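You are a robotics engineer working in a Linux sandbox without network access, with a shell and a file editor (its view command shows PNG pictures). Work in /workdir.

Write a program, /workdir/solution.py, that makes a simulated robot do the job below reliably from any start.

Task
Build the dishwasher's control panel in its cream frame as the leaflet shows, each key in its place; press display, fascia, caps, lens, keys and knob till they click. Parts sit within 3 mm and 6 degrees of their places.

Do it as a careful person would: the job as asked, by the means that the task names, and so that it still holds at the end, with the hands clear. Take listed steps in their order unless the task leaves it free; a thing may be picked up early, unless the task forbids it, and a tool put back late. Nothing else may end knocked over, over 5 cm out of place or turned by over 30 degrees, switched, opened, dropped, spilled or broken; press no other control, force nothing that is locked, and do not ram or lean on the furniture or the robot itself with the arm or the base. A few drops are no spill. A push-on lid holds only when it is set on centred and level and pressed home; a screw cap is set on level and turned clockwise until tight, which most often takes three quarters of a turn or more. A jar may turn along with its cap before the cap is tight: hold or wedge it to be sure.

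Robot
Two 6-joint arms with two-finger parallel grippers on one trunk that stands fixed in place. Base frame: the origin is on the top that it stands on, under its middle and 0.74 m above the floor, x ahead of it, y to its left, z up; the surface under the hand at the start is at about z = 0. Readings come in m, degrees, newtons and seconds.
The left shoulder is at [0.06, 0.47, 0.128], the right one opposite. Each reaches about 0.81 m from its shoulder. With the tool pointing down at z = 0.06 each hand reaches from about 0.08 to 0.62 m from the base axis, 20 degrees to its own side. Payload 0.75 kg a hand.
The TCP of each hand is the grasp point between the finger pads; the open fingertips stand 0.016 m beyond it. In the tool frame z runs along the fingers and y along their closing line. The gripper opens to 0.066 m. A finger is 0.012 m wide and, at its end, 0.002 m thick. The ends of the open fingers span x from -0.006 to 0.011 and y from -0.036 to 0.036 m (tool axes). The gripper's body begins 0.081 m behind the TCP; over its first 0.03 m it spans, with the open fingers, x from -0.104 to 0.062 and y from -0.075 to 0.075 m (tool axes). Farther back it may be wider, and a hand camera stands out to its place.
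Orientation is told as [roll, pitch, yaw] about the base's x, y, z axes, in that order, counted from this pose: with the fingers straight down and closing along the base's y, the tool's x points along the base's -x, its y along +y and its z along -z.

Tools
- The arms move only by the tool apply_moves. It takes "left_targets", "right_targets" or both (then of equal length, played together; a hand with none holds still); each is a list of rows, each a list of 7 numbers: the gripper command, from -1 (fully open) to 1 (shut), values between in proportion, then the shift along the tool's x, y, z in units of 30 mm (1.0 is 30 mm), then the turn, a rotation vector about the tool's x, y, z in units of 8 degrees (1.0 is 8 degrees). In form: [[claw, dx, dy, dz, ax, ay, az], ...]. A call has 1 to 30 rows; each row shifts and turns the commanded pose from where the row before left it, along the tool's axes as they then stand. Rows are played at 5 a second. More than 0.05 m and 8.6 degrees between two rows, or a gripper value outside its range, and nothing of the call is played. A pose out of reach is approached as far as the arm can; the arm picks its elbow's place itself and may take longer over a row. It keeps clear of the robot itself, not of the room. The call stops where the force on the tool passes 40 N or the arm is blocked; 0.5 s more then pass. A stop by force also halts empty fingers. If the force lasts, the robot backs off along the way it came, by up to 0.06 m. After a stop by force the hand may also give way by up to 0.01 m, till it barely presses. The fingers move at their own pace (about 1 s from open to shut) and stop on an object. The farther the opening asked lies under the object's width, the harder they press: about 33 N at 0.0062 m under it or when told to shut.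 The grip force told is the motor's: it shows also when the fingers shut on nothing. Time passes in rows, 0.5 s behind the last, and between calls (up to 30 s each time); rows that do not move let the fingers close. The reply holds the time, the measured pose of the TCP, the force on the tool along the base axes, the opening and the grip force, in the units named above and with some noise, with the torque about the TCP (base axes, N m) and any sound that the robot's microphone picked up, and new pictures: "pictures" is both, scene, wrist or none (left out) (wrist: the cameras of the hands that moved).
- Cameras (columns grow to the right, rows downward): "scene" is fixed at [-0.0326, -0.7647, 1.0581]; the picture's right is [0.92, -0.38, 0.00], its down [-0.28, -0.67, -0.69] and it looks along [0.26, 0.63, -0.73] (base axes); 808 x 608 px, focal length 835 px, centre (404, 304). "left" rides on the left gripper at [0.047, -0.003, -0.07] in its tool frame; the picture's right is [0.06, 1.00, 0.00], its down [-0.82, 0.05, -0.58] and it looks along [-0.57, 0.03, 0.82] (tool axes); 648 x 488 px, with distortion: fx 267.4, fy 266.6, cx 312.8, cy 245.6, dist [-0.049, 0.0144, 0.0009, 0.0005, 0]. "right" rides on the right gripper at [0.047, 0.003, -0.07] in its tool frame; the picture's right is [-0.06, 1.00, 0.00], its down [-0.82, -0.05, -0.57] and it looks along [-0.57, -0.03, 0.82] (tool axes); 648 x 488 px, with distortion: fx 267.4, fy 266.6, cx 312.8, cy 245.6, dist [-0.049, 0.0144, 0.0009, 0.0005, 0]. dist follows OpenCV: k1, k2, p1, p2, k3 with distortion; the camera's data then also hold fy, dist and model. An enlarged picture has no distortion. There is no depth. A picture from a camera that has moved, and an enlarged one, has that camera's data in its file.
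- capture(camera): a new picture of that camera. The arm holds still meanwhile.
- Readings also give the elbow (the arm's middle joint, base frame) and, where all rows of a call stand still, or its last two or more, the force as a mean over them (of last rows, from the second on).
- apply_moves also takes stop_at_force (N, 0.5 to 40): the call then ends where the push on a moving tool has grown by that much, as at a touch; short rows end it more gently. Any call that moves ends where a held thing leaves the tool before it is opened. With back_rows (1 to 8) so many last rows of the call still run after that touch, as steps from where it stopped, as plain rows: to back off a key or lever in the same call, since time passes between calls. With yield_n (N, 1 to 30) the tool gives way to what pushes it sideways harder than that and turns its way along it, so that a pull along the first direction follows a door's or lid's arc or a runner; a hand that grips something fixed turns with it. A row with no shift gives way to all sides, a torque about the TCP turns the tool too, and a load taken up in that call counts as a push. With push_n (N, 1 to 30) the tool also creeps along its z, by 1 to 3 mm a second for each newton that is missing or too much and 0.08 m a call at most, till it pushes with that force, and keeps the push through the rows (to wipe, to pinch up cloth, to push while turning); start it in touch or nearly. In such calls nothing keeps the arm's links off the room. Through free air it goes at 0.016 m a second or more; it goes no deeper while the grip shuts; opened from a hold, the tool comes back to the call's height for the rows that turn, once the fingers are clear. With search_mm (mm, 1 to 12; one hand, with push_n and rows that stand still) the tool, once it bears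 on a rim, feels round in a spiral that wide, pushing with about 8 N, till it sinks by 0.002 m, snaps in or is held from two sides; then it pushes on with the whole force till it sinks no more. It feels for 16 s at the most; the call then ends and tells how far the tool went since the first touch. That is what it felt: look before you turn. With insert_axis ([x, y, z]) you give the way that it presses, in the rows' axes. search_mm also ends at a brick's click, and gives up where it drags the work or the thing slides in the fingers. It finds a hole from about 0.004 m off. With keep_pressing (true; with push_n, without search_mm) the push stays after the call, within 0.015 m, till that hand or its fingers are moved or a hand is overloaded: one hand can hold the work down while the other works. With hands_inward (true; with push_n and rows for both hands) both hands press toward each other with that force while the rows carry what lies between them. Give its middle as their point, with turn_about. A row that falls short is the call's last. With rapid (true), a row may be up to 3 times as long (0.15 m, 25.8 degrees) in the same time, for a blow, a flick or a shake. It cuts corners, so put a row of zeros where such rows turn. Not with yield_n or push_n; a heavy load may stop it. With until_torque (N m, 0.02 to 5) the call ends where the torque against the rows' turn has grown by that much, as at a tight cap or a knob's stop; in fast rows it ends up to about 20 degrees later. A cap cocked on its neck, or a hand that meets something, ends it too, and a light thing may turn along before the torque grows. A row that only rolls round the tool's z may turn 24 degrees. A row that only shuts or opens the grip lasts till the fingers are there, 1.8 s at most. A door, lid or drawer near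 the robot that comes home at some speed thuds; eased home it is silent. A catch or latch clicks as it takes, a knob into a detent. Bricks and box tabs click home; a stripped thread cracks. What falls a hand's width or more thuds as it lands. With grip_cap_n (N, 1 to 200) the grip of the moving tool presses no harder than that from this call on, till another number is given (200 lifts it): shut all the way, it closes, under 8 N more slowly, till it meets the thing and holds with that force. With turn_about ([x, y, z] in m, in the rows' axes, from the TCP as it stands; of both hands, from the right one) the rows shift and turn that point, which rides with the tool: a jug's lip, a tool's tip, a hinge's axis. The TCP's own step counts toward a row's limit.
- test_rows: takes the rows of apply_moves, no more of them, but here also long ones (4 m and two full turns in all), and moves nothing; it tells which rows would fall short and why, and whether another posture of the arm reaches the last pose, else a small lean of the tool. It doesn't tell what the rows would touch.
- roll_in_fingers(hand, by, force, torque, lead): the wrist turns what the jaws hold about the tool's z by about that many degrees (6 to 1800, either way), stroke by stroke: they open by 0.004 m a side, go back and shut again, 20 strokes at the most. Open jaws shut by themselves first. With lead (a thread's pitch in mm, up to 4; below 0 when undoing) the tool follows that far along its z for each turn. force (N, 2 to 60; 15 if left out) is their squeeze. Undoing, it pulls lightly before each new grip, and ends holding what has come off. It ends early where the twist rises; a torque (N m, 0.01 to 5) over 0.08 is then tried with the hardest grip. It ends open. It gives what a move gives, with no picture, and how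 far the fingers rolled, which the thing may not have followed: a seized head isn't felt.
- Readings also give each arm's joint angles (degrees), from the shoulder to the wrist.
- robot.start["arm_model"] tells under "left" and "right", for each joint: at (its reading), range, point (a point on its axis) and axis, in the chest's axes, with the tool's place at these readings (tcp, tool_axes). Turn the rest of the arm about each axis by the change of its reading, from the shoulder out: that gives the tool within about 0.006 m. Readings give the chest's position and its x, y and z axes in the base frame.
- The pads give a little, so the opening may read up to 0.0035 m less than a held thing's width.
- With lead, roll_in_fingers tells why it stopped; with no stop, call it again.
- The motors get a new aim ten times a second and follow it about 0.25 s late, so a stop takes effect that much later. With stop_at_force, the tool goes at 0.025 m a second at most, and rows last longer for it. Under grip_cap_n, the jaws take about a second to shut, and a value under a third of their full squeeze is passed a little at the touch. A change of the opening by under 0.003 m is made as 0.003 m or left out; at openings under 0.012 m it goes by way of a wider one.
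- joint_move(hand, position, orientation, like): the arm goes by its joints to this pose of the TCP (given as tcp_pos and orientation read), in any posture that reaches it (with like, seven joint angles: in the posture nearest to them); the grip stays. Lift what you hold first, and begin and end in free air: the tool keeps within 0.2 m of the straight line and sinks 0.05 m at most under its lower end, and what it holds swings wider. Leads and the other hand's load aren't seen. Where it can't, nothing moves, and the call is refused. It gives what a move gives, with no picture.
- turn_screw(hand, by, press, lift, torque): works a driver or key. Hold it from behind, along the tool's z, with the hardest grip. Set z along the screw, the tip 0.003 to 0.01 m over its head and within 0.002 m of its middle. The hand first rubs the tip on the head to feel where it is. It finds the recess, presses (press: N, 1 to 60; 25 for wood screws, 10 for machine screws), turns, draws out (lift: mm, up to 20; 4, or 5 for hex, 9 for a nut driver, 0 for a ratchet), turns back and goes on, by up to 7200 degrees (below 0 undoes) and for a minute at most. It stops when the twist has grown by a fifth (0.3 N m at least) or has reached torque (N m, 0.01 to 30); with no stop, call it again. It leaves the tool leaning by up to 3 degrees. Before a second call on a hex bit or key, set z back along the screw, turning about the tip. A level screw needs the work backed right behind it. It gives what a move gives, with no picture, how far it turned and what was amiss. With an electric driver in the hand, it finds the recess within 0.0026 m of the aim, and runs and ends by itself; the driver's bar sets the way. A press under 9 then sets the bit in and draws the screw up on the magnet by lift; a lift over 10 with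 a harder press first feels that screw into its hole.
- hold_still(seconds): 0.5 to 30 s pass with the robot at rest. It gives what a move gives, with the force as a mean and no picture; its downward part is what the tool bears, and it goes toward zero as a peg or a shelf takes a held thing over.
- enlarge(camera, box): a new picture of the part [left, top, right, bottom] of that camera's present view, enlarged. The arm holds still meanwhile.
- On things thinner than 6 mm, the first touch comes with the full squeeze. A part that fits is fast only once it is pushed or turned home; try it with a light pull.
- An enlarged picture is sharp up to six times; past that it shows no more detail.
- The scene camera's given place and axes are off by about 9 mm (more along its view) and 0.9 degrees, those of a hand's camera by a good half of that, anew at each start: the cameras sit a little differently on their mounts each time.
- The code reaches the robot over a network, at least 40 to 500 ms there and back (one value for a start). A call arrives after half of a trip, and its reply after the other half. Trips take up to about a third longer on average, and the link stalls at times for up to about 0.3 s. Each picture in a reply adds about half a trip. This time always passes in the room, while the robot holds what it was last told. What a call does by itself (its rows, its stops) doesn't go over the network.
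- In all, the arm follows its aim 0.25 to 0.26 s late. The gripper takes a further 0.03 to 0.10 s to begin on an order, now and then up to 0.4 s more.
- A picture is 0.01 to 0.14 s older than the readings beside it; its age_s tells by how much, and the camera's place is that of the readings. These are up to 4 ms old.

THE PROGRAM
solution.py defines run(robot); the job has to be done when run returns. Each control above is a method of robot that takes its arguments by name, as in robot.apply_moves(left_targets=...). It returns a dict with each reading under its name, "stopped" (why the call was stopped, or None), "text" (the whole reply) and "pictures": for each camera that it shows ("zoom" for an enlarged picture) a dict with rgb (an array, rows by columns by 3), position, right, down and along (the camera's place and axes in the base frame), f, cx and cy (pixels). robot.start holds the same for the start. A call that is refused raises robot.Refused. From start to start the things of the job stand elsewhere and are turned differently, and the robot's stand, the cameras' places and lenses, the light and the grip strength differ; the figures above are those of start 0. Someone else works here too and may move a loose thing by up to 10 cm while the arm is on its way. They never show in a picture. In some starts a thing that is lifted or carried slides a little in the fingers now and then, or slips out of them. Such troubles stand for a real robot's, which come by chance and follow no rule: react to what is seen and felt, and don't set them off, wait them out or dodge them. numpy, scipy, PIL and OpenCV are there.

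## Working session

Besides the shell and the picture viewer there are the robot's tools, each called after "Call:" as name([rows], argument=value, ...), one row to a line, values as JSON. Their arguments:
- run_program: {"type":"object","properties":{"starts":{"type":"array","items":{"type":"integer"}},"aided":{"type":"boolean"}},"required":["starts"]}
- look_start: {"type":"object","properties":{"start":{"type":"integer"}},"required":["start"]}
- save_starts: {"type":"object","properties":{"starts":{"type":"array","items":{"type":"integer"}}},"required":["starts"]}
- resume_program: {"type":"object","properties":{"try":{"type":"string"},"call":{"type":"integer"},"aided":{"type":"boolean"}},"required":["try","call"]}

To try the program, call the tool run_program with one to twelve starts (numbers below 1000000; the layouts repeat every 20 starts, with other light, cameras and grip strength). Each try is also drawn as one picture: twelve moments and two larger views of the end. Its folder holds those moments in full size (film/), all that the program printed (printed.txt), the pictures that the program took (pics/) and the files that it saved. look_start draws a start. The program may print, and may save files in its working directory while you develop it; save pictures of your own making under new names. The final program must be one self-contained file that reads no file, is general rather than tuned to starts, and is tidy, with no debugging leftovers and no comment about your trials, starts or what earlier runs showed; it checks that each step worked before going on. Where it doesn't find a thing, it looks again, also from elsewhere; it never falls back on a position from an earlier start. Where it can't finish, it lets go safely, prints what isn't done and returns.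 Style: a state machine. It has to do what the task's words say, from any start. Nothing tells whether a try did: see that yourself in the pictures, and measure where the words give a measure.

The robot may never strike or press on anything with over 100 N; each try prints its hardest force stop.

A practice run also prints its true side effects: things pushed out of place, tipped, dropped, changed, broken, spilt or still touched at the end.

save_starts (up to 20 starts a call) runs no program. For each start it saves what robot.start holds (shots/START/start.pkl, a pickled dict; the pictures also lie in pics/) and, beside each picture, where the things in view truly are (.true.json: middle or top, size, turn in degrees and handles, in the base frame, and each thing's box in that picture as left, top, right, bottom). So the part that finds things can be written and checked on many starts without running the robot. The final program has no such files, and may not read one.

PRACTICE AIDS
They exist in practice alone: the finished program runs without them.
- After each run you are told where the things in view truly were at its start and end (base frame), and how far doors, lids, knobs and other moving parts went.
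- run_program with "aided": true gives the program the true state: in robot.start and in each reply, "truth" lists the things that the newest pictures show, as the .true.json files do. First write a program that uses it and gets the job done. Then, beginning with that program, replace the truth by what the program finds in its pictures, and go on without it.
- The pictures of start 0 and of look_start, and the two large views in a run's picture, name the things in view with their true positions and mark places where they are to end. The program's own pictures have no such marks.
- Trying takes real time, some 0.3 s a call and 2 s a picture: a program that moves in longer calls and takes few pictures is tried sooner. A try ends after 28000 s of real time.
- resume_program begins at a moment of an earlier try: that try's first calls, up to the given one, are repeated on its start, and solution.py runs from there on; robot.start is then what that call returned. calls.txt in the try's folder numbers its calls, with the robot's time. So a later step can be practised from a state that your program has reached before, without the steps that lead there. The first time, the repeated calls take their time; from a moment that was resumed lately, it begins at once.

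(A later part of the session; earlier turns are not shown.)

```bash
s=s.replace("if STATE[0]=='search':","if STATE[0] in('search','look_near'):").replace("if STATE[0]=='survey': return\n    p=pictures[0]","if STATE[0]=='survey' or len(pictures)>1: return\n    p=pictures[0]")
s=s.replace("""    if STATE[0] in('search','look_near'):
        for _,p,t in c:
            if np.linalg.norm(p[:2])>3 or STATE[0]: log('   LOST',p,t['size'],t['foot_top_z'],t['yaw'],t['tilt'])""","""    LAST[0]=[t for _,_,t in c]
    if STATE[0] in('search','look_near','approach'):
        if c and J.lying is not None:
            _,p,t=min(c,key=lambda q:np.linalg.norm(1000*np.array(q[2]['centre'][:2])-J.lying[:2,3])); m=('   LOST',carry(inverse(TF[0]),1000*np.array(t['centre'])),'yaw',round(t['yaw']-yaw_of(TF[0])),'tilt',t['tilt'])
            if str(m)!=LM[0]: log(*m)
            LM[0]=str(m)""").replace("TF=[None]","TF=[None];LAST=[None];LM=['']")
i=s.index("def _dump"); j=s.index("def _wrap")
s=s[:i]+'''def _pk(p): return {**vars(p),'rgb':cv2.imencode('.jpg',np.round(p.rgb).astype('uint8'),[cv2.IMWRITE_JPEG_QUALITY,95])[1],'free':cv2.imencode('.png',p.free)[1]}
def _up(pd):
    p=Picture.__new__(Picture); p.__dict__.update(pd); p.rgb=cv2.imdecode(pd['rgb'],1).astype('float32'); p.free=cv2.imdecode(pd['free'],0); return p
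def _dump(J):
    d={k:v for k,v in vars(J).items() if k not in('start','bench','todo','arms','arm','grip','survey')}
    d['arms']=[{k:(vars(v) if k=='chain' else v) for k,v in vars(a).items() if k!='robot'} for a in J.arms]
    d['arm']=J.arms.index(J.arm); d['done']=len(STEPS)-len(J.todo); d['call']=NCALL[0]; d['grip']=J.grip and vars(J.grip); B=J.bench
    d['bench']=dict(site=B.site,frame=B.frame,doubt=B.doubt,lookouts=[_pk(p) for p in B.lookouts],ruled_out=[])
    return pickle.dumps(d)
def _load(robot,b):
    d=pickle.loads(b); J=Job.__new__(Job); done=d.pop('done'); NCALL[0]=d.pop('call'); J.__dict__.update(d); J.arms=[]
    for ad in d['arms']:
        a=Arm.__new__(Arm); a.__dict__.update(ad); a.robot=robot; a.chain=Chain.__new__(Chain); a.chain.__dict__.update(ad['chain']); J.arms.append(a)
    J.bench=B=Bench(None); B.__dict__.update(d['bench']); B.lookouts=[_up(p) for p in B.lookouts]; J.grip=J.grip and Grip(**J.grip)
    J.arm=J.arms[d['arm']]; J.todo=STEPS[done:]
    for st in STEPS[:done]: B.built.include(st.kind.shape,st.seat)
    return J
_hunt=Bench.hunt
def _hu(B,pictures,kind,around):
    t0=_time.process_time(); r=_hunt(B,pictures,kind,around); J=JOB[0]
    pickle.dump(dict(pics=[_pk(p) for p in pictures],step=len(STEPS)-len(J.todo),around=around,frame=B.frame,truth=LAST[0],tf=TF[0],found=r),open(f'hunt{NCALL[0]:04d}.pkl','wb'))
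    log('   HUNT',None if r is None else (carry(inverse(B.frame)@r,(0,0,kind.face[2]/2)),'yaw %.0f tilt %.0f'%(yaw_of(inverse(B.frame)@r),tilt_of(r))),'%.0fs'%(_time.process_time()-t0)); return r
Bench.hunt=_hu
_cs=colour_shares
def colour_shares(p,k,pose):
    r=_cs(p,k,pose); log('   colour %.2f %.2f'%tuple(r)); return r
_mv=Arm.move
def _mov(a,*g,**k):
    _mv(a,*g,**k); m=np.linalg.norm((a.pose-g[-1])[:3,3])
    if m>9 and not k.get('touching'): log('   MISS %.0f'%m,(a.pose-g[-1])[:3,3])
Arm.move=_mov
# emulated drops: DROPS = share of steps in which the fingers open at a random moment of the carry
import random as _rnd
DROP=dict(step=None,left=None)
_ca=Arm._call
def _cal(a,control,**k):
    J=JOB[0]; key=a.side+'_targets'
    if DROPS and control=='apply_moves' and J and J.held is not None and STATE[0] in('bring','align','set_down'):
        n=len(STEPS)-len(J.todo)
        if DROP['step']!=n:
            _rnd.seed(int(1e6*abs(a.told[0,3]))); DROP.update(step=n,left=_rnd.choice(DROPAT) if n in DROPS else None,leg=0)
        f=__import__('sys')._getframe(); names=[]
        while f: names.append(f.f_code.co_name); f=f.f_back
        if DROP['left'] is not None and 'carry_to' in names:
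            DROP['leg']+=1; rows=k[key]
            if DROP['leg']>=DROP['left'] and (STATE[0]=='bring' or DROP['left']==1):
                cut=_rnd.randint(max(1,len(rows)//4),max(1,len(rows)-2)); DROP['left']=None; op=claw_for(J.grip.width+6)
                rows=rows[:cut]+[[op]+r[1:] for r in rows[cut:cut+2]]; log('   DROP at row',cut,'of',len(k[key]))
                _ca(a,control,**{key:rows}); r=_ca(a,control,**{key:[[1,0,0,0,0,0,0]]}); r['stopped']='dropped on purpose'; return r
    return _ca(a,control,**k)
Arm._call=_cal
'''+s[j:]
s=s.replace("if name in('find','press','align','recover'):","if name in('find','recover','bring'):")
open(p,'w').write(s)
p='/workdir/mk.py'; s=open(p).read()
i=s.index("    states="); j=s.index("    code+=f\"\\nSTATES")
s=s[:i]+"    job=code[code.index('class Job'):]; states=sorted(set(re.findall(r\"'(\\w+)'\",job))&set(re.findall(r'    def (\\w+)\\(self\\)',job)))\n    import os; code+='\\nDROPS=%s\\nDROPAT=%s\\n'%(os.environ.get('DROPS','()'),os.environ.get('DROPAT','(1,2,2)'))\n"+s[j:]
open(p,'w').write(s)
p='/workdir/mock.py'; s=open(p).read()
s=s.replace("""    bp=S.best_pose
    S.best_pose=lambda p,sh,g,c,*a,**k:(bp(p,sh,g,c[:5],*a,**k),g)[1]
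""","""    bp=S.likely_poses
    def lp(p,sh,groups,*a,**k):
        gs=[g[len(g)//2:len(g)//2+1] for g in groups]; bp(p,sh,gs[:2],*a,**k); J=G['J']
        ref=J.lying if J.held is None else J.arm.pose@J.held
        if sh is J.bench.built: ref=J.bench.frame
        return sorted([g[0] for g in gs],key=lambda g:np.abs(g-ref)[:3,:3].sum())
    S.likely_poses=lp
    cs=S.colour_shares; S.colour_shares=lambda *a:(cs(*a),(0.9,0.1))[1]
    fp=S.Bench.free_places; S.Bench.free_places=lambda B,k,w:(fp(B,k,w),[w])[1]
""").replace("op=G.get('width',J.kind.face[1])-1","op=J.grip.width-1")
open(p,'w').write(s)
for p in ('sm.py','st.py','st2.py'):
    s=open('/workdir/'+p).read().replace("'PRINT','LOST')","'PRINT','LOST','HUNT','MISS','DROP')"); open('/workdir/'+p,'w').write(s)
E
python3 mk.py 14 && python3 mock.py 012 0 | tail -8 && python3 mock.py 1 0.08 | tail -12
```

```text
['advance', 'align', 'approach', 'bring', 'check', 'find', 'finish', 'grasp', 'insert', 'look_near', 'press', 'search', 'set_down', 'survey']
The panel is built.
layout 0 clock 712 calls 443
The panel is built.
layout 1 clock 657 calls 420
The panel is built.
layout 2 clock 600 calls 396
light guide: the fingers did not get hold of it
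right end cap: stopped in row 1: the held thing left the tool
lens: stopped in row 1: the held thing left the tool
On/Off key: stopped in row 1: the held thing left the tool
On/Off key: it does not sit in its place
On/Off key: the fingers cannot get at the part
On/Off key: the fingers cannot get at the part
On/Off key: the fingers cannot get at the part
On/Off key: the fingers cannot get at the part
On/Off key: the fingers cannot get at the part
Not done: On/Off key, Half key, Dry key, Delay key, Start key, dial ri
layout 1 clock 449 calls 286
```

```bash
cd /workdir && wc -l src/*.py mk.py dbg.py mock.py && cat mk.py && ls runs | tail -20
```

```text
   97 src/a_head.py
  296 src/b_vision.py
  185 src/c_models.py
   44 src/d_chain.py
  261 src/e_arm.py
   78 src/f_calibration.py
   94 src/g_finding.py
  108 src/h_bench.py
  454 src/i_job.py
   11 mk.py
  139 dbg.py
   61 mock.py
 1828 total
import sys,glob,base64,re
# mk.py [upto] [statefile]   |   mk.py final
code=''.join(open(f).read() for f in sorted(glob.glob('/workdir/src/*.py')))
a=sys.argv[1:]
if a[:1]!=['final']:
    job=code[code.index('class Job'):]; states=sorted(set(re.findall(r"'(\w+)'",job))&set(re.findall(r'    def (\w+)\(self\)',job)))
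    import os; code+='\nDROPS=%s\nDROPAT=%s\n'%(os.environ.get('DROPS','()'),os.environ.get('DROPAT','(1,2,2)'))
    code+=f"\nSTATES={states}\nUPTO={int(a[0]) if a else 99}\n"
    code+="RESUME=%r\nFIRST=%r\n"%((base64.b64encode(open(a[1],'rb').read()).decode(),a[1][:-4].split('_')[-1]) if len(a)>1 else ('',''))
    code+=open('/workdir/dbg.py').read(); print(states)
open('/workdir/solution.py','w').write(code)
015_start0
015_start1
015_start2
015_start3
015_start4
015_start5
016_start0
016_start1
016_start2
016_start3
016_start4
016_start5
017_start10
017_start11
017_start12
017_start13
017_start6
017_start7
017_start8
017_start9
```

```bash
cd /workdir && cat src/a_head.py src/b_vision.py
```

```text
"""Builds the dishwasher's control panel in its frame, in the leaflet's order."""
import copy
import itertools
import math
import re
from dataclasses import dataclass

import cv2
import numpy as np
from scipy.optimize import least_squares
from scipy.spatial import cKDTree
from scipy.spatial.transform import Rotation

# ---------------------------------------------------------------- geometry
# Lengths are in millimetres, poses are 4 x 4 matrices.


def rigid(rotation=None, shift=(0, 0, 0)):
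    pose = np.eye(4)
    if rotation is not None:
        pose[:3, :3] = rotation
    pose[:3, 3] = shift
    return pose


def shifted(x=0.0, y=0.0, z=0.0):
    return rigid(None, (x, y, z))


def turned(axis, degrees):
    return rigid(Rotation.from_euler(axis, degrees, degrees=True).as_matrix())


def planar(x, y, z, yaw):
    return shifted(x, y, z) @ turned('z', yaw)


def inverse(pose):
    return rigid(pose[:3, :3].T, -pose[:3, :3].T @ pose[:3, 3])


def carry(pose, points):
    return np.asarray(points, float) @ pose[:3, :3].T + pose[:3, 3]


def pose_of(twist):
    """The pose for a shift (mm) and a rotation vector (degrees)."""
    return rigid(Rotation.from_rotvec(twist[3:], degrees=True).as_matrix(), twist[:3])


def twist_of(pose):
    return np.r_[pose[:3, 3], Rotation.from_matrix(pose[:3, :3]).as_rotvec(degrees=True)]


def ticks(span, step):
    return np.arange(-(span // step), span // step + 1) * step


def grid_of(spans, step):
    """All poses whose first twist values lie within the spans, a step apart; the middle one is nil."""
    axes = [ticks(span, size) for span, size in zip(spans, np.broadcast_to(step, len(spans)))]
    twists = np.stack(np.meshgrid(*axes, *[0] * (6 - len(spans)), indexing='ij'), -1).reshape(-1, 6)
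    poses = np.tile(np.eye(4), (len(twists), 1, 1))
    poses[:, :3, :3] = Rotation.from_rotvec(twists[:, 3:], degrees=True).as_matrix()
    poses[:, :3, 3] = twists[:, :3]
    return poses


def yaw_of(pose):
    return math.degrees(math.atan2(pose[1, 0] - pose[0, 1], pose[0, 0] + pose[1, 1]))


def tilt_of(pose):
    return math.degrees(math.acos(np.clip(pose[2, 2], -1, 1)))


def at_height(pose, height):
    return shifted(z=height - pose[2, 3]) @ pose


def levelled(pose):
    return planar(*pose[:3, 3], yaw_of(pose))


def apart(first, second):
    """How far two poses are from each other, seen from above."""
    return float(np.linalg.norm((first - second)[:2, 3]))


def wrap(angle, period=360.0):
    return (angle + period / 2) % period - period / 2


def unit(vectors):
    vectors = np.asarray(vectors, float)
    return vectors / np.maximum(np.linalg.norm(vectors, axis=-1, keepdims=True), 1e-12)


# ---------------------------------------------------------------- edge models


class Shape:
    """A rigid thing as points along its edges, and the solids that may hide them."""

    def __init__(self, spacing=1.5):
        self.spacing = spacing
        self.rows = np.zeros((0, 14))   # point, tangent, rounding, two face normals, edge number
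        self.boxes, self.drums = [], []

    def _add(self, points, tangents, rounding=0.0, faces=((0, 0, 0), (0, 0, 0))):
        count = len(points)
        number = self.rows[-1, 13] + 1 if len(self.rows) else 0
        columns = [points, tangents, [rounding], faces[0], faces[1], [number]]
        rows = np.hstack([np.broadcast_to(c, (count, np.shape(c)[-1])) for c in columns])
        self.rows = np.vstack([self.rows, rows])

    def line(self, a, b, rounding=0.0, faces=((0, 0, 0), (0, 0, 0))):
        a, b = np.array(a, float), np.array(b, float)
        length = np.linalg.norm(b - a)
        count = max(1, int(length / self.spacing - 0.637))
        steps = (np.arange(count) + 1.0) / (count + 1)
        self._add(a + steps[:, None] * (b - a), (b - a) / length, rounding, faces)

    def rectangle(self, x, y, length, width, z):
        corners = [(x + i * length / 2, y + j * width / 2, z)
                   for i, j in ((-1, -1), (1, -1), (1, 1), (-1, 1))]
        for k in range(4):
            self.line(corners[k - 1], corners[k])

    def circle(self, x, y, radius, z, side=0):
        """A level circle; with a side of 1 or -1 it shows only where its outer or inner wall does."""
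        count = max(8, int(2 * math.pi * radius / self.spacing + 0.137))
        angle = np.arange(count) * 2 * math.pi / count
        outward = np.c_[np.cos(angle), np.sin(angle), np.zeros(count)]
        self._add((x, y, z) + radius * outward, np.cross((0, 0, 1), outward), 0.0, [side * outward] * 2)

    def solid(self, x, y, length, width, bottom, top):
        self.boxes.append([[x - length / 2, y - width / 2, bottom], [x + length / 2, y + width / 2, top]])

    def drum(self, x, y, radius, bottom, top):
        self.drums.append([x, y, radius, bottom, top])

    def block(self, x, y, length, width, bottom, top, rounding=0.0):
        """A box with its twelve edges; rounded edges count only where they form the outline."""
        middle = np.array([x, y, (bottom + top) / 2])
        half = np.array([length, width, top - bottom]) / 2 - rounding
        self.boxes.append([middle - half - 0.6 * rounding, middle + half + 0.6 * rounding])
        axes = np.eye(3)
        for k in range(3):
            for i, j in ((-1, -1), (1, -1), (1, 1), (-1, 1)):
                faces = (i * axes[k - 1], j * axes[k - 2])
                centre = middle + (faces[0] + faces[1]) * half
                self.line(centre - axes[k] * half, centre + axes[k] * half, rounding, faces)

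    def include(self, other, pose=np.eye(4), edges=True):
        """Takes in another shape that lies square to this one."""
        if edges:
            rows = other.rows.copy()
            rows[:, :3] = carry(pose, rows[:, :3])
            for k in (3, 7, 10):
                rows[:, k:k + 3] = rows[:, k:k + 3] @ pose[:3, :3].T
            rows[:, 13] += self.rows[-1, 13] + 1 if len(self.rows) else 0
            self.rows = np.vstack([self.rows, rows])
        self.boxes += [np.sort(carry(pose, box), axis=0) for box in other.boxes]
        for x, y, radius, bottom, top in other.drums:
            foot = carry(pose, (x, y, bottom))
            self.drum(foot[0], foot[1], radius, foot[2], foot[2] + top - bottom)
        return self

    def hides(self, points, eye, margin=-0.06):
        """Which points a solid, grown by the margin, hides from the eye."""
        ray = eye - points
        ray[np.abs(ray) < 1e-9] = 1e-9
        hidden = np.zeros(len(points), bool)
        if self.boxes:
            boxes = np.array(self.boxes)
            low = (boxes[None, :, 0] - margin - points[:, None]) / ray[:, None]
            high = (boxes[None, :, 1] + margin - points[:, None]) / ray[:, None]
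            enter = np.maximum(np.minimum(low, high).max(2), 0)
            leave = np.minimum(np.maximum(low, high).min(2), 1)
            hidden |= (enter < leave).any(1)
        for x, y, radius, bottom, top in self.drums:
            span = np.sort((np.array([bottom - margin, top + margin]) - points[:, 2:]) / ray[:, 2:], 1)
            enter, leave = np.maximum(span[:, 0], 0), np.minimum(span[:, 1], 1)
            offset = points[:, :2] - (x, y)
            nearest = -(offset * ray[:, :2]).sum(1) / (ray[:, :2] ** 2).sum(1)
            nearest = np.clip(nearest, enter, leave)
            gap = np.linalg.norm(offset + nearest[:, None] * ray[:, :2], axis=1)
            hidden |= (enter < leave) & (gap < radius + margin)
        return hidden

    def outline(self, eye):
        """All edge points as the eye would see them, and which of them it does see."""
        points, tangents, rounding = self.rows[:, :3], self.rows[:, 3:6], self.rows[:, 6]
        first, second = self.rows[:, 7:10], self.rows[:, 10:13]
        ray = eye - points
        outward = unit(np.cross(tangents, ray))
        outward *= np.sign((outward * (first + second)).sum(1))[:, None]
        points = points + rounding[:, None] * outward
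        facing = np.array([(ray * first).sum(1), (ray * second).sum(1)])
        seen = np.where(rounding == 0, facing.max(0) >= 0, facing.prod(0) < 0)
        return points, seen & ~self.hides(points, eye)


# ---------------------------------------------------------------- pictures


class Picture:
    """One picture as an ideal pinhole view, with the camera's pose as the robot reads it."""

    def __init__(self, data):
        axes = np.array([data['right'], data['down'], data['along']], float).T
        self.pose = rigid(Rotation.from_matrix(axes).as_matrix(), 1000 * np.array(data['position']))
        self.focal = float(data['f'])
        self.centre = np.array([data['cx'], data['cy']], float) - 0.5
        rgb = np.ascontiguousarray(data['rgb'])
        if 'dist' in data:
            lens = np.array([[self.focal, 0, self.centre[0]], [0, data['fy'], self.centre[1]], [0, 0, 1]])
            ideal = lens.copy()
            ideal[1, 1] = self.focal
            rgb = cv2.undistort(rgb, lens, np.array(data['dist'], float), None, ideal)
        self.rgb = cv2.GaussianBlur(rgb.astype(np.float32), (0, 0), 0.6)
        self.size = np.array(rgb.shape[1::-1])
        self.free = np.ones(rgb.shape[:2], np.uint8)    # 0 where the fingers are in the way

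    def duplicate(self):
        other = copy.copy(self)
        other.free = self.free.copy()
        return other

    def blank(self, outline):
        """Marks a polygon, given in the camera's axes, as being in the way."""
        corners = np.round(self.project(outline)).astype(np.int32)
        cv2.fillPoly(self.free, [corners], 0)
        cv2.polylines(self.free, [corners], True, 0, 5 + int(self.focal / 90))

    def grain(self, blur):
        """The direction of the edges, as doubled angles that count by their clearness."""
        across, down = (cv2.Sobel(self.rgb, cv2.CV_32F, *order) / 8 for order in ((1, 0), (0, 1)))
        terms = [(across * across).sum(2), (down * down).sum(2), (across * down).sum(2)]
        xx, yy, xy = np.array(terms) / (terms[0] + terms[1] + 16)
        return cv2.GaussianBlur(np.dstack([xx - yy, 2 * xy]) * self.free[..., None], (0, 0), blur)

    def reaches(self, doubt):
        """Shrinking search widths (pixels) for edges that may be some millimetres off at the fingertips."""
        return [max(3, round(share * doubt * self.focal / 100)) for share in (1, 0.5, 0.25, 0.12)]

    def project(self, points):
        """Pixels of points that are given in the camera's axes."""
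        return self.centre + self.focal * points[..., :2] / np.maximum(points[..., 2:], 1.0)

    def shows(self, pixels, border=4):
        inside = ((pixels >= border) & (pixels <= self.size - 1 - border)).all(-1)
        index = np.clip(np.round(pixels), 0, self.size - 1).astype(int)
        return inside & (self.free[index[..., 1], index[..., 0]] > 0)

    def colours(self, pixels):
        pixels = np.asarray(pixels, np.float32)
        return cv2.remap(self.rgb, pixels, None, cv2.INTER_LINEAR, borderMode=cv2.BORDER_REPLICATE)

    def contrast(self, pixels, normals, reach):
        """The colour gradient across each edge point, from -reach to reach pixels."""
        across = np.arange(-reach - 2, reach + 3)[None, :, None] * normals[:, None]
        along = normals[:, None, ::-1] * (1, -1)
        profile = sum(self.colours(pixels[:, None] + across + k * along) for k in (-3, -1.5, 0, 1.5, 3)) / 5
        return np.linalg.norm(profile[:, 2:] - profile[:, :-2], axis=2) / 2


class Trace:
    """The visible edge points of a shape in one picture, and the picture's edges near them."""

    def __init__(self, picture, shape, pose, reach, blockers=()):
        self.picture = picture
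        view = inverse(picture.pose) @ pose
        eye = inverse(view)[:3, 3]
        points, seen = shape.outline(eye)
        ahead = carry(view, points)
        pixels = picture.project(ahead)
        seen &= (ahead[:, 2] > 20) & picture.shows(pixels)
        for other, other_pose in blockers:
            into = inverse(other_pose) @ pose
            seen[seen] = ~other.hides(carry(into, points[seen]), carry(into, eye), 0.7)
        along = picture.project(carry(view, points + 0.1 * shape.rows[:, 3:6])) - pixels
        seen &= np.linalg.norm(along, axis=1) > 0.025 * picture.focal / np.maximum(ahead[:, 2], 1)
        normals = unit(along)[:, ::-1] * (1, -1)
        index = np.flatnonzero(seen)
        index = index[~self._crowded(pixels[index], normals[index], shape.rows[index, 13])]
        self.points, self.edges = points[index], shape.rows[index, 13]
        self.pixels, self.normals = pixels[index], normals[index]
        self.offsets = self.strengths = np.zeros((len(index), 1))
        if len(index):
            self._search(reach)

    @staticmethod
    def _crowded(pixels, normals, edges):
        """Points whose edge runs too close to another one to be told from it."""
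        crowded = np.zeros(len(pixels), bool)
        if len(pixels) > 1:
            a, b = cKDTree(pixels).query_pairs(7.0, output_type='ndarray').T
            parallel = np.abs((normals[a] * normals[b]).sum(1)) > 0.9
            close = np.abs(((pixels[a] - pixels[b]) * normals[a]).sum(1)) < 2.2
            clash = parallel & close & (edges[a] != edges[b])
            crowded[a[clash]] = crowded[b[clash]] = True
        return crowded

    def _search(self, reach):
        gradient = self.picture.contrast(self.pixels, self.normals, reach)
        left, middle, right = gradient[:, :-2], gradient[:, 1:-1], gradient[:, 2:]
        peak = (middle >= left) & (middle > right) & (middle > 1.5)
        self.strengths = np.where(peak, middle, 0)
        bend = np.minimum(left - 2 * middle + right, -1e-6)
        self.offsets = np.arange(-reach, reach + 1) + np.clip(0.5 * (left - right) / bend, -0.5, 0.5)

    def misses(self, pose, spread):
        """Each point's distance (pixels) from its likeliest picture edge, its weight and its slopes."""
        view = inverse(self.picture.pose) @ pose
        ahead = carry(view, self.points)
        moved = ((self.picture.project(ahead) - self.pixels) * self.normals).sum(1)
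        gaps = moved[:, None] - self.offsets
        merit = np.sqrt(self.strengths) * np.exp(-0.5 * np.minimum((gaps / (1.5 * spread)) ** 2, 50))
        rows, best = np.arange(len(gaps)), merit.argmax(1)
        miss, strength = gaps[rows, best], self.strengths[rows, best]
        weight = np.minimum(strength / 6, 1) * np.maximum(1 - (miss / (3 * spread)) ** 2, 0) ** 2
        push = np.c_[self.normals, -(self.normals * ahead[:, :2]).sum(1) / ahead[:, 2]]
        push = (push * self.picture.focal / ahead[:, 2:]) @ view[:3, :3]
        return miss, weight, np.c_[push, np.radians(np.cross(self.points, push))]

    def evidence(self, pose, spread):
        """The normal equations for the pose, allowing that each edge as a whole is a little off."""
        miss, weight, slopes = self.misses(pose, spread)
        terms, weight = np.c_[slopes, miss], weight / max(spread, 1.5) ** 2
        on_edge = (self.edges == np.unique(self.edges)[:, None]) * weight
        sums, totals = on_edge @ terms, on_edge.sum(1)
        bias = 0.25 ** 2 + 0.08 ** 2 * (on_edge @ np.square(slopes[:, :3]).sum(1)) / np.maximum(totals, 1e-9)
        return (terms.T * weight) @ terms - (sums.T / (1 / bias + totals)) @ sums

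    def hits(self, pose):
        """Which points lie on an edge of the picture."""
        tolerance = max(1.0, self.picture.focal / 500)
        miss, weight, _ = self.misses(pose, 0.6 * tolerance)
        return (weight > 0.1) & (np.abs(miss) < tolerance)


def edge_merits(picture, grain, shape, poses):
    """How well a shape's edges lie on the picture's, for many poses that look much like the middle one."""
    trace = Trace(picture, shape, poses[len(poses) // 2], 1)
    if not len(trace.points):
        return np.zeros(len(poses))
    step = max(1, round(len(trace.points) / (60 if len(poses) > 10000 else 200)))
    points, (nx, ny) = trace.points[::step].astype(np.float32), trace.normals[::step].T
    merits = []
    for views in np.array_split((inverse(picture.pose) @ poses).astype(np.float32), len(poses) // 2000 + 1):
        ahead = points @ views[:, :3, :3].transpose(0, 2, 1) + views[:, None, :3, 3]
        met = cv2.remap(grain, picture.project(ahead).astype(np.float32), None, cv2.INTER_NEAREST)
        merits.append(met[..., 0] @ (nx * nx - ny * ny) + met[..., 1] @ (2 * nx * ny))
    return np.concatenate(merits) / max(len(points), 30)


def likely_poses(pictures, shape, groups, blur=0.004):
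    """The best pose out of each group of poses, the likeliest first; the blur is an angle."""
    grains = [picture.grain(blur * picture.focal) for picture in pictures]
    found = []
    for poses in groups:
        merits = sum(edge_merits(picture, grain, shape, poses) for picture, grain in zip(pictures, grains))
        found.append((merits.max(), poses[merits.argmax()].copy()))
    return [pose for _, pose in sorted(found, key=lambda pair: -pair[0])]


class Fit:
    """Lays a shape's edges on those of the pictures, held near a guess by its uncertainty."""

    def __init__(self, pictures, shape, guess, doubt, reaches=(8, 4, 3), blockers=(), start=None):
        self.pose = guess if start is None else start
        prior = np.diag(1 / np.square(doubt)) if np.ndim(doubt) == 1 else np.linalg.inv(doubt)
        for reach in reaches:
            traces = [Trace(picture, shape, self.pose, reach, blockers) for picture in pictures]
            for spread in np.maximum(reach * np.array([0.5, 0.35, 0.25, 0.18]), 0.6):
                terms = sum(trace.evidence(self.pose, spread) for trace in traces)
                information = terms[:6, :6] + prior
                pull = terms[:6, 6] + prior @ twist_of(inverse(guess) @ self.pose)
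                self.pose = self.pose @ pose_of(-np.linalg.solve(information, pull))
        self.covariance = np.linalg.inv(information)
        self.change = twist_of(inverse(guess) @ self.pose)
        self.strain = math.sqrt(self.change @ prior @ self.change)
        hits = np.concatenate([trace.hits(self.pose) for trace in traces])
        self.count, self.share = len(hits), float(hits.sum() / max(len(hits), 1))


def best_fit(picture, shape, groups, doubt, blockers=()):
    """The best of the fits that begin at the likeliest poses."""
    starts = likely_poses([picture], shape, groups)[:3]
    fits = [Fit([picture], shape, start, doubt, picture.reaches(2), blockers) for start in starts]
    return max(fits, key=lambda fit: fit.share)
```

```bash
cd /workdir && cat src/c_models.py src/d_chain.py src/e_arm.py
```

```text
# ---------------------------------------------------------------- the kit's parts
# Each part's origin is the middle of its foot; x runs along the panel, toward the knob.

KEY_PLACES = (-119, -88, -62, -36, 70)
KEY_ROW = -9
PINS = ((-129, -17), (58, -17))
SHAFT = 110
FASCIA_TOP = 15.7


def frame_shape():
    shape = Shape(2.0)
    shape.solid(0, 0, 320, 58, 0, 3)
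    for i in (-1, 1):
        for x, half in ((160, 29), (157.1, 26), (143.5, 26), (137.7, 26)):
            shape.line((i * x, -half, 22), (i * x, half, 22))
        shape.solid(i * 158.55, 0, 2.9, 58, 0, 22)
        shape.solid(i * 140.6, 0, 5.8, 52, 0, 22)
        for rib in (35, 115):
            shape.solid(i * rib, 0, 4, 52, 0, 8)
            for side in (-2, 2):
                shape.line((i * rib + side, -26, 8), (i * rib + side, 26, 8))
        for j in (-1, 1):
            shape.solid(i * 89.15, j * 27.55, 141.7, 2.9, 0, 22)
            for a, b, y in ((18.3, 160, 29), (18.3, 137.7, 26.1), (143.5, 157.1, 26.1)):
                shape.line((i * a, j * y, 22), (i * b, j * y, 22))
            for y in (29, 26.1):
                shape.line((i * 18.3, j * y, 3), (i * 18.3, j * y, 22))
            shape.line((i * 18.3, j * 29, 22), (i * 18.3, j * 26.1, 22))
        shape.line((-18.3, i * 29, 3), (18.3, i * 29, 3))
        shape.line((-125, i * 29, 0), (125, i * 29, 0))
    return shape


def board_shape():
    shape, top = Shape(), 1.5
    shape.block(0, 0, 270, 46, 0, top)
    for x, y in PINS:
        shape.circle(x, y, 2.5, top)
    for x, y, length, width in ((-75, 13, 97.1, 10.1), (18, 2, 57.1, 23.1)):
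        shape.rectangle(x, y, length, width, top + 4)
        shape.rectangle(x, y, length + 4, width + 4, top + 4)
        for i in (-1, 1):
            shape.solid(x + i * (length / 2 + 1), y, 2, width + 4, top, top + 4)
            shape.solid(x, y + i * (width / 2 + 1), length + 4, 2, top, top + 4)
    pieces = [(x, KEY_ROW, 8, 8, 4.3) for x in KEY_PLACES] + [(SHAFT, 0, 13.7, 13.7, 7.5)]
    for x, y, length, width, height in pieces:
        shape.rectangle(x, y, length, width, top + height)
        shape.solid(x, y, length, width, top, top + height)
    posts = [(x, KEY_ROW, 1.8, 10) for x in KEY_PLACES] + [(SHAFT, 0, 3, 38.5), (88, 12, 4, 9), (90, -13, 3, 7)]
    for x, y, radius, height in posts:
        shape.drum(x, y, radius, top, top + height)
    return shape


def fascia_shape():
    """The plate is solid but for the window, through which the display shows."""
    shape, top = Shape(), FASCIA_TOP
    shape.block(0, 0, 279, 58, top - 7, top)
    shape.boxes.clear()
    for low, length, width in ((top - 9, 56, 22), (top - 7, 67, 31)):
        high = top - 7 if low < top - 7 else top
        for a, b in ((-139.5, 18 - length / 2), (18 + length / 2, 139.5)):
            shape.solid((a + b) / 2, 0, b - a, 58, low, high)
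        for a, b in ((-29, 2 - width / 2), (2 + width / 2, 29)):
            shape.solid(0, (a + b) / 2, 279, b - a, low, high)
        shape.rectangle(18, 2, length, width, high)
    for x in KEY_PLACES:
        shape.rectangle(x, KEY_ROW, 21, 15, top)
    for x in (-115, -88.4, -61.6, -35):
        shape.circle(x, 13, 1.95, top + 0.4)
    shape.circle(SHAFT, 0, 15.8, top + 4.5)
    shape.circle(SHAFT, 0, 4.85, top + 4.5)
    shape.drum(SHAFT, 0, 15.8, top, top + 4.5)
    return shape


def block_shape(length, width, bottom, top, rounding=0.0):
    shape = Shape(1.0)
    shape.block(0, 0, length, width, bottom, top, rounding)
    return shape


def guide_shape():
    shape = block_shape(96, 9, 0, 8)
    for x in (-40, -13.3, 13.3, 40):
        shape.drum(x, 0, 2.5, 8, 12)
    return shape


def key_shape():
    shape = block_shape(20, 14, 5, 14, 1.8)
    shape.block(0, 0, 20, 14, 1, 7, 0.01)
    return shape


def cap_shape():
    """Polished: its sides mirror the mat, and a gleam runs along each upper edge."""
    shape = block_shape(19.8, 57.5, 7.5, 17, 2.2)
    for i in (-1, 1):
        shape.line((i * 9.69, -26.5, 15.73), (i * 9.69, 26.5, 15.73), faces=[(i, 0, 0)] * 2)
    return shape


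def ring_shape():
    shape = Shape(1.0)
    shape.circle(0, 0, 22.7, 6.2)
    shape.circle(0, 0, 16.3, 6.2)
    return shape


def knob_shape():
    shape = Shape(1.0)
    shape.circle(0, 0, 15.9, 18)
    shape.circle(0, 0, 17.3, 16.4, side=1)
    shape.circle(0, 0, 18, 0, side=1)
    shape.drum(0, 0, 15.8, 0, 18)
    shape.drum(0, 0, 17.2, 0, 16.3)
    return shape


@dataclass(frozen=True, eq=False)
class Kind:
    name: str
    shape: Shape
    face: tuple             # length, width and height of what shows from above
    colour: str
    tips: float = 0.0       # the fingertips' height over its foot when it is held
    entry: float = 0.0      # how far over its seat it first meets something
    period: float = 180.0   # the turn after which it is the same again; 0 if it is round
    rest: float = 0.0       # its foot's height over the mat where it is laid out
    bore: float = 0.0       # the width of the hole in its face
    press: tuple = None     # where on its face to press till it clicks, and a first force for that

    def corners(self, pose, margin=0.0):
        length, width, height = self.face
        signs = np.array(list(itertools.product((-1, 1), (-1, 1), (0, 1))))
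        return carry(pose, signs * (length / 2 + margin, width / 2 + margin, height))

    def depths(self, x, y):
        """How far inside its face points lie."""
        length, width, _ = self.face
        if self.period:
            return np.minimum(length / 2 - np.abs(x), width / 2 - np.abs(y))
        radius = np.hypot(x, y)
        return np.minimum(width / 2 - radius, radius - self.bore / 2 if self.bore else np.inf)


FRAME = Kind('frame', frame_shape(), (320, 58, 22), 'light')
BOARD = Kind('circuit board', board_shape(), (270, 46, 1.5), 'green', -3.0, 6.0, period=360, rest=8)
GUIDE = Kind('light guide', guide_shape(), (96, 9, 8), 'light', 3.5, 4.0)
DISPLAY = Kind('display', block_shape(56, 22, 1.0, 11.2), (56, 22, 11.2), 'dim', 5.5, 4.0, press=(0, 0, 16))
FASCIA = Kind('fascia', fascia_shape(), (279, 58, FASCIA_TOP), 'grey', 8.0, 6.0, period=360, press=(-25, 4, 24))
CAP = Kind('end cap', cap_shape(), (20, 58, 17), 'grey', 9.5, 7.0, press=(0, 0, 16))
LENS = Kind('lens', block_shape(66, 30, 0, 9), (66, 30, 9), 'amber', 4.5, 7.0, press=(0, 0, 16))
POWER_KEY, OPTION_KEY, START_KEY = (
    Kind(name, key_shape(), (20, 14, 14), colour, 8.0, 7.0, press=(0, 0, 10))
    for name, colour in (('power key', 'red'), ('option key', 'light'), ('start key', 'green')))
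RING = Kind('dial ring', ring_shape(), (46, 46, 6.4), 'grey', 1.5, 4.5, period=0, bore=33)
KNOB = Kind('knob', knob_shape(), (36, 36, 18), 'grey', 8.0, 8.0, period=0, press=(0, 0, 14))


def finger_corners(opening, side):
    """A finger's outline in the hand's camera, from the middle of the tips, far edge first."""
    y = opening / 2 - 0.1
    corners = [(-16, y + 3.06, -30), (-5.1, y, 0), (5.1, y, 0), (5.1, y + 1.2, 0), (9.4, y + 12.1, -23)]
    return np.array(corners) * (1, side, 1)


def finger_shape(opening):
    shape = Shape(1.0)
    for side in (-1, 1):
        corners = finger_corners(opening, side)
        for k in (0, 1, 3):
            shape.line(corners[k], corners[k + 1])
    return shape


def finger_shadow(opening, side):
    """A polygon that covers a whole finger as the hand's camera sees it."""
    corners = finger_corners(opening, side)
    root, out = corners[1] + 3 * (corners[0] - corners[1]), (0, 300 * side, 0)
    return np.vstack([root, corners[1:], corners[-1] + out, root + out])


# ---------------------------------------------------------------- kinematics

JOINTS = [0, 1, 3, 4, 5, 6]     # the listed joints that move
DOWN = turned('y', 180)         # the tool with its fingers straight down


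class Chain:
    """The six joints of an arm; angles are in degrees."""

    def __init__(self, model, chest):
        self.home = np.array(model['at'])[JOINTS]
        self.limits = np.array(model['range'])[JOINTS]
        self.points = carry(chest, 1000 * np.array(model['point'])[JOINTS])
        self.axes = unit(np.array(model['axis'])[JOINTS]) @ chest[:3, :3].T
        axes = Rotation.from_matrix(np.array(model['tool_axes']).T).as_matrix()
        self.tool = chest @ rigid(axes, 1000 * np.array(model['tcp']))

    def pose_and_slopes(self, angles):
        """The tool's pose, and its shift and turn for each degree of each joint."""
        turns = Rotation.from_rotvec(self.axes * (angles - self.home)[:, None], degrees=True).as_matrix()
        pose, axes, points = np.eye(4), [], []
        for turn, axis, point in zip(turns, self.axes, self.points):
            axes.append(pose[:3, :3] @ axis)
            points.append(carry(pose, point))
            pose = pose @ rigid(turn, point - turn @ point)
        pose = pose @ self.tool
        return pose, np.c_[np.radians(np.cross(axes, pose[:3, 3] - points)), axes].T

    def pose(self, angles):
        return self.pose_and_slopes(angles)[0]

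    def solve(self, goal, angles):
        """The angles for a pose, found from nearby ones; None where the arm falls short."""
        angles = np.array(angles, float)
        for _ in range(40):
            pose, slopes = self.pose_and_slopes(angles)
            turn = twist_of(goal @ inverse(pose))[3:]
            step = np.linalg.lstsq(slopes, np.r_[goal[:3, 3] - pose[:3, 3], turn], rcond=1e-5)[0]
            angles += step * min(1, 20 / max(np.abs(step).max(), 1e-9))
            if np.abs(step).max() < 1e-3:
                return angles if np.abs(goal - pose).max() < 0.1 else None
        return None


# ---------------------------------------------------------------- an arm

TIPS = shifted(3.6, 0, 16.0)    # the middle of the fingertips, from the TCP
WIDE_OPEN = 66.0
MAT_HEIGHT = 22.0
TRAVEL = MAT_HEIGHT + 72        # the height at which empty fingertips clear everything
ROW_UNITS = np.array([30, 30, 30, 8, 8, 8])
STIFFNESS = np.array([80, 270, 250, 55, 90, 30])    # of the joints, in N m a radian


class Trouble(Exception):
    """Something has not worked; the remedy is the state to go on with."""

    def __init__(self, reason, remedy='recover'):
        super().__init__(reason)
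        self.remedy = remedy


def hand(x, y, z, heading, lean=0.0):
    """Fingertips that point down, leaning toward the heading; the camera is behind them."""
    return planar(x, y, z, heading) @ turned('y', -lean) @ DOWN


def claw_for(opening):
    return float(np.clip(1 - 2 * opening / WIDE_OPEN, -1, 1))


class Arm:
    """An arm with its camera. Its poses are those of the fingertips, with the readings' errors taken out."""

    def __init__(self, robot, side):
        self.robot, self.side = robot, side
        start = robot.start
        chest = rigid(np.array(start['chest axes']).T, 1000 * np.array(start['chest position']))
        self.chain = Chain(start['arm_model'][side], chest)
        self.angles = self.chain.home
        self._read(start)
        self.aim = self.told        # the commanded pose, less the arm's droop
        self.claw = -1.0
        self.friction = np.array([0.08, 0.62, 0.3, 0.08, 0.06, 0.05])    # how far each joint trails its aim
        self.heading = np.zeros(6)  # which way each joint went last
        self.clicked = False
        data = start['pictures'][side]
        self.lens = data['f'], np.array([data['cx'], data['cy']]), np.array(data['rgb'].shape[1::-1])
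        self.shoulder = self.chain.points[1]
        self.told_mount = inverse(self.told) @ Picture(start['pictures'][side]).pose
        self.set_errors(np.zeros(15))

    def set_errors(self, errors):
        """Takes the errors of the arm's foot (4 values), its joints (5) and the camera's mount (6)."""
        self.errors = errors
        self.foot = planar(*errors[:4])
        self.offsets = np.r_[0, errors[4:9]]
        self.mount = inverse(TIPS) @ self.told_mount @ pose_of(errors[9:])

    def pose_at(self, angles):
        return self.foot @ self.chain.pose(angles + self.offsets) @ TIPS

    @property
    def pose(self):
        return self.pose_at(self.angles)

    def angles_for(self, pose, near=None):
        """The joint readings that put the fingertips at a pose; None where it is out of reach."""
        goal = inverse(self.foot) @ pose @ inverse(TIPS)
        if near is None:
            near = self.chain.home.copy()
            home, slopes = self.chain.pose_and_slopes(near)
            near[5] += yaw_of(inverse(home) @ goal) * (slopes[3:, 5] @ home[:3, 2])
        angles = self.chain.solve(goal, near)
        if angles is None:
            return None
        angles = angles - self.offsets
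        angles[5] = wrap(angles[5])
        low, high = self.chain.limits.T
        return angles if ((angles > low + 2) & (angles < high - 2)).all() else None

    def reaches(self, pose, bend=40):
        """Whether a pose can be had with the elbow still well bent."""
        angles = self.angles_for(pose)
        return angles is not None and angles[2] > bend

    def drawn_in(self, pose):
        """A pose to look from, moved toward the shoulder till it is within reach."""
        for _ in range(40):
            if self.reaches(pose):
                break
            pose = shifted(*10 * unit((self.shoulder - pose[:3, 3])[:2])) @ pose
        return pose

    # ---- calls

    def _read(self, reply):
        turn = Rotation.from_euler('xyz', reply[self.side + '_orientation'], degrees=True).as_matrix()
        self.told = rigid(turn, 1000 * np.array(reply[self.side + '_tcp_pos'])) @ DOWN
        listed = np.array(reply[self.side + '_joint angles'])[JOINTS]
        angles = self.chain.solve(self.told, listed)
        self.angles = listed if angles is None else angles
        self.opening = 1000 * reply[self.side + '_opening']
        self.force = np.array(reply[self.side + '_force'])
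        self.stopped = reply['stopped']

    def _call(self, control, **arguments):
        try:
            reply = getattr(self.robot, control)(**arguments)
        except self.robot.Refused as refusal:
            self.aim = self.told
            raise Trouble(f'a call was refused ({refusal})') from None
        self.clicked |= bool(re.search('heard:.*(snap|click)', reply['text']))
        return reply

    def play(self, aims):
        """Commands the TCP through poses; tells whether it was stopped on the way."""
        rows = []
        for aim in aims:
            twist = twist_of(inverse(self.aim) @ aim)
            count = int(max(np.linalg.norm(twist[:3]) / 49, np.linalg.norm(twist[3:]) / 8.5)) + 1
            part = pose_of(twist / count)
            for step in [part] * (count - 1) + [inverse(np.linalg.matrix_power(part, count - 1)) @ pose_of(twist)]:
                rows.append([self.claw] + (twist_of(step) / ROW_UNITS).tolist())
            self.aim = aim
        for first in range(0, len(rows), 30):
            self._read(self._call('apply_moves', **{self.side + '_targets': rows[first:first + 30]}))
            if self.stopped:
                self.aim = self.told
                return True
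        return False

    # ---- moves

    def _way(self, start, angles, goal, pace):
        """Joint angles along a straight way."""
        end = self.angles_for(goal)
        if end is None:
            raise Trouble(f'the {self.side} hand cannot reach {np.round(goal[:3, 3])}')
        shift = goal[:3, 3] - start[:3, 3]
        swing = np.linalg.norm(self.chain.pose_and_slopes(angles)[1][3:] @ (end - angles))
        count = int(max(np.linalg.norm(shift) / pace, swing / 7.5)) + 1
        way = []
        for share in np.arange(1, count) / count:
            near = angles + share * (end - angles)
            between = self.angles_for(rigid(self.pose_at(near)[:3, :3], start[:3, 3] + share * shift), near)
            way.append(near if between is None else between)
        return way + [end]

    def _led(self, way):
        """Aims that lead each joint along a way by its friction, and leave them slack at the end."""
        aims, self.heading = [], np.zeros(6)
        for before, angles in zip(way, way[1:] + way[-1:]):
            self.heading = np.where(np.abs(angles - before) > 0.03, np.sign(angles - before), self.heading)
            aims.append(angles + self.heading * self.friction)
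        return aims + way[-1:]

    def _bend(self, angles):
        """How far each joint's aim must lie beyond it for the fingertips to push down with a newton."""
        pose, slopes = self.chain.pose_and_slopes(angles)
        rise = slopes[2] + np.cross(np.radians(slopes[3:].T), (pose @ TIPS - pose)[:3, 3])[:, 2]
        return -np.degrees(np.degrees(rise) / 1000 / STIFFNESS)

    def move(self, *goals, pace=40.0, touching=False):
        """Goes straight from pose to pose. In free air, it then notes how far the arm droops."""
        start, way = self.pose, [self.angles]
        for goal in goals:
            way += self._way(start, way[-1], goal, pace)
            way.append(way[-1])
            start = goal
        if self.play([self.chain.pose(angles) for angles in self._led(way)]):
            raise Trouble(self.stopped.split(';')[0])
        if touching:
            return
        if np.linalg.norm((self.told - self.aim)[:3, 3]) > 22:
            self.play([self.told])
            raise Trouble('something is in the way of the hand')
        self.aim = self.told

    def travel(self, goal):
        """Takes the empty hand to a pose by a way that clears everything."""
        low = [pose for pose in (self.pose, goal) if pose[2, 3] < TRAVEL - 3]
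        self.move(*[self.drawn_in(at_height(pose, TRAVEL)) for pose in low], goal)

    def look_from(self, pose):
        self.claw = -1.0
        self.travel(self.drawn_in(pose))
        return self.capture()

    def park(self):
        x, y, _ = self.shoulder
        self.travel(hand(x + 240, y, 200, 0))

    def settle(self, goal, across=0.6, turn=0.3, height=1.5, tries=6):
        """Repeats a small move in free air till the readings are close; learns the friction meanwhile."""
        borne, angles = self.force[2], self.angles_for(goal)
        for _ in range(tries):
            miss = twist_of(inverse(rigid(None, goal[:3, 3])) @ self.pose @ inverse(rigid(goal[:3, :3])))
            close = np.hypot(*miss[:2]) < across and abs(miss[2]) < height and abs(miss[5]) < turn
            if close or self.force[2] > borne + 8:
                break
            before = self.heading
            self.move(goal)
            overshoot = (self.angles - angles) * self.heading * (before * self.heading < 0)
            self.friction = np.maximum(self.friction - np.clip(0.05 * overshoot, -0.02, 0.02), 0)

    def push(self, pose, forces):
        """Bears straight down at a pose with one force after the other; tells whether it was stopped."""
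        angles = self.angles_for(pose, self.angles)
        if angles is None:
            raise Trouble(f'the {self.side} hand cannot reach the place to press')
        return self.play([self.chain.pose(angles + force * self._bend(angles)) for force in forces])

    def rub(self, pose, radius, force):
        """Bears down lightly and circles round a pose, wider and then narrower again."""
        turns = np.linspace(0, 1, 25)[1:]
        circle = radius * np.minimum(2.5 * turns, 1) * np.minimum(6 - 6 * turns, 1) * np.exp(6j * np.pi * turns)
        way = [self.angles_for(shifted(c.real, c.imag) @ pose, self.angles) for c in circle]
        way = [self.angles] + [angles for angles in way if angles is not None]
        if self.play([self.chain.pose(angles + force * self._bend(self.angles)) for angles in self._led(way)]):
            raise Trouble(self.stopped.split(';')[0])

    def grip(self, opening):
        """Stops pushing on anything, and sets the fingers."""
        if np.abs(self.told - self.aim).max() > 0.5:
            self.play([self.told])
        self.claw = claw_for(opening)
        self.play([self.aim] * 2)

    # ---- pictures

    def placed(self, data):
        picture = Picture(data)
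        picture.pose = self.pose @ self.mount
        view = inverse(self.mount)
        for side in (-1, 1):
            picture.blank(clip_ahead(carry(view, finger_shadow(self.opening, side))))
        return picture

    def capture(self):
        return self.placed(self._call('capture', camera=self.side)['pictures'][self.side])

    def enlarge(self, points):
        """An enlarged picture of the region round some points."""
        focal, centre, size = self.lens
        ahead = carry(inverse(self.pose @ self.mount), points)
        pixels = centre + focal * ahead[:, :2] / np.maximum(ahead[:, 2:], 10)
        low, high = np.clip([pixels.min(0), pixels.max(0)], 0, size)
        half = size / 2 * np.clip(((high - low) / size).max(), 0.25, 1)
        middle = np.clip((low + high) / 2, half, size - half)
        box = np.r_[middle - half, middle + half].astype(int).tolist()
        return self.placed(self._call('enlarge', camera=self.side, box=box)['pictures']['zoom'])


def clip_ahead(polygon, near=5.0):
    """The part of a polygon that lies in front of the camera."""
    kept = []
    for a, b in zip(np.roll(polygon, 1, 0), polygon):
        if (a[2] > near) != (b[2] > near):
            kept.append(a + (b - a) * (near - a[2]) / (b[2] - a[2]))
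        if b[2] > near:
            kept.append(b)
    return np.array(kept)
```

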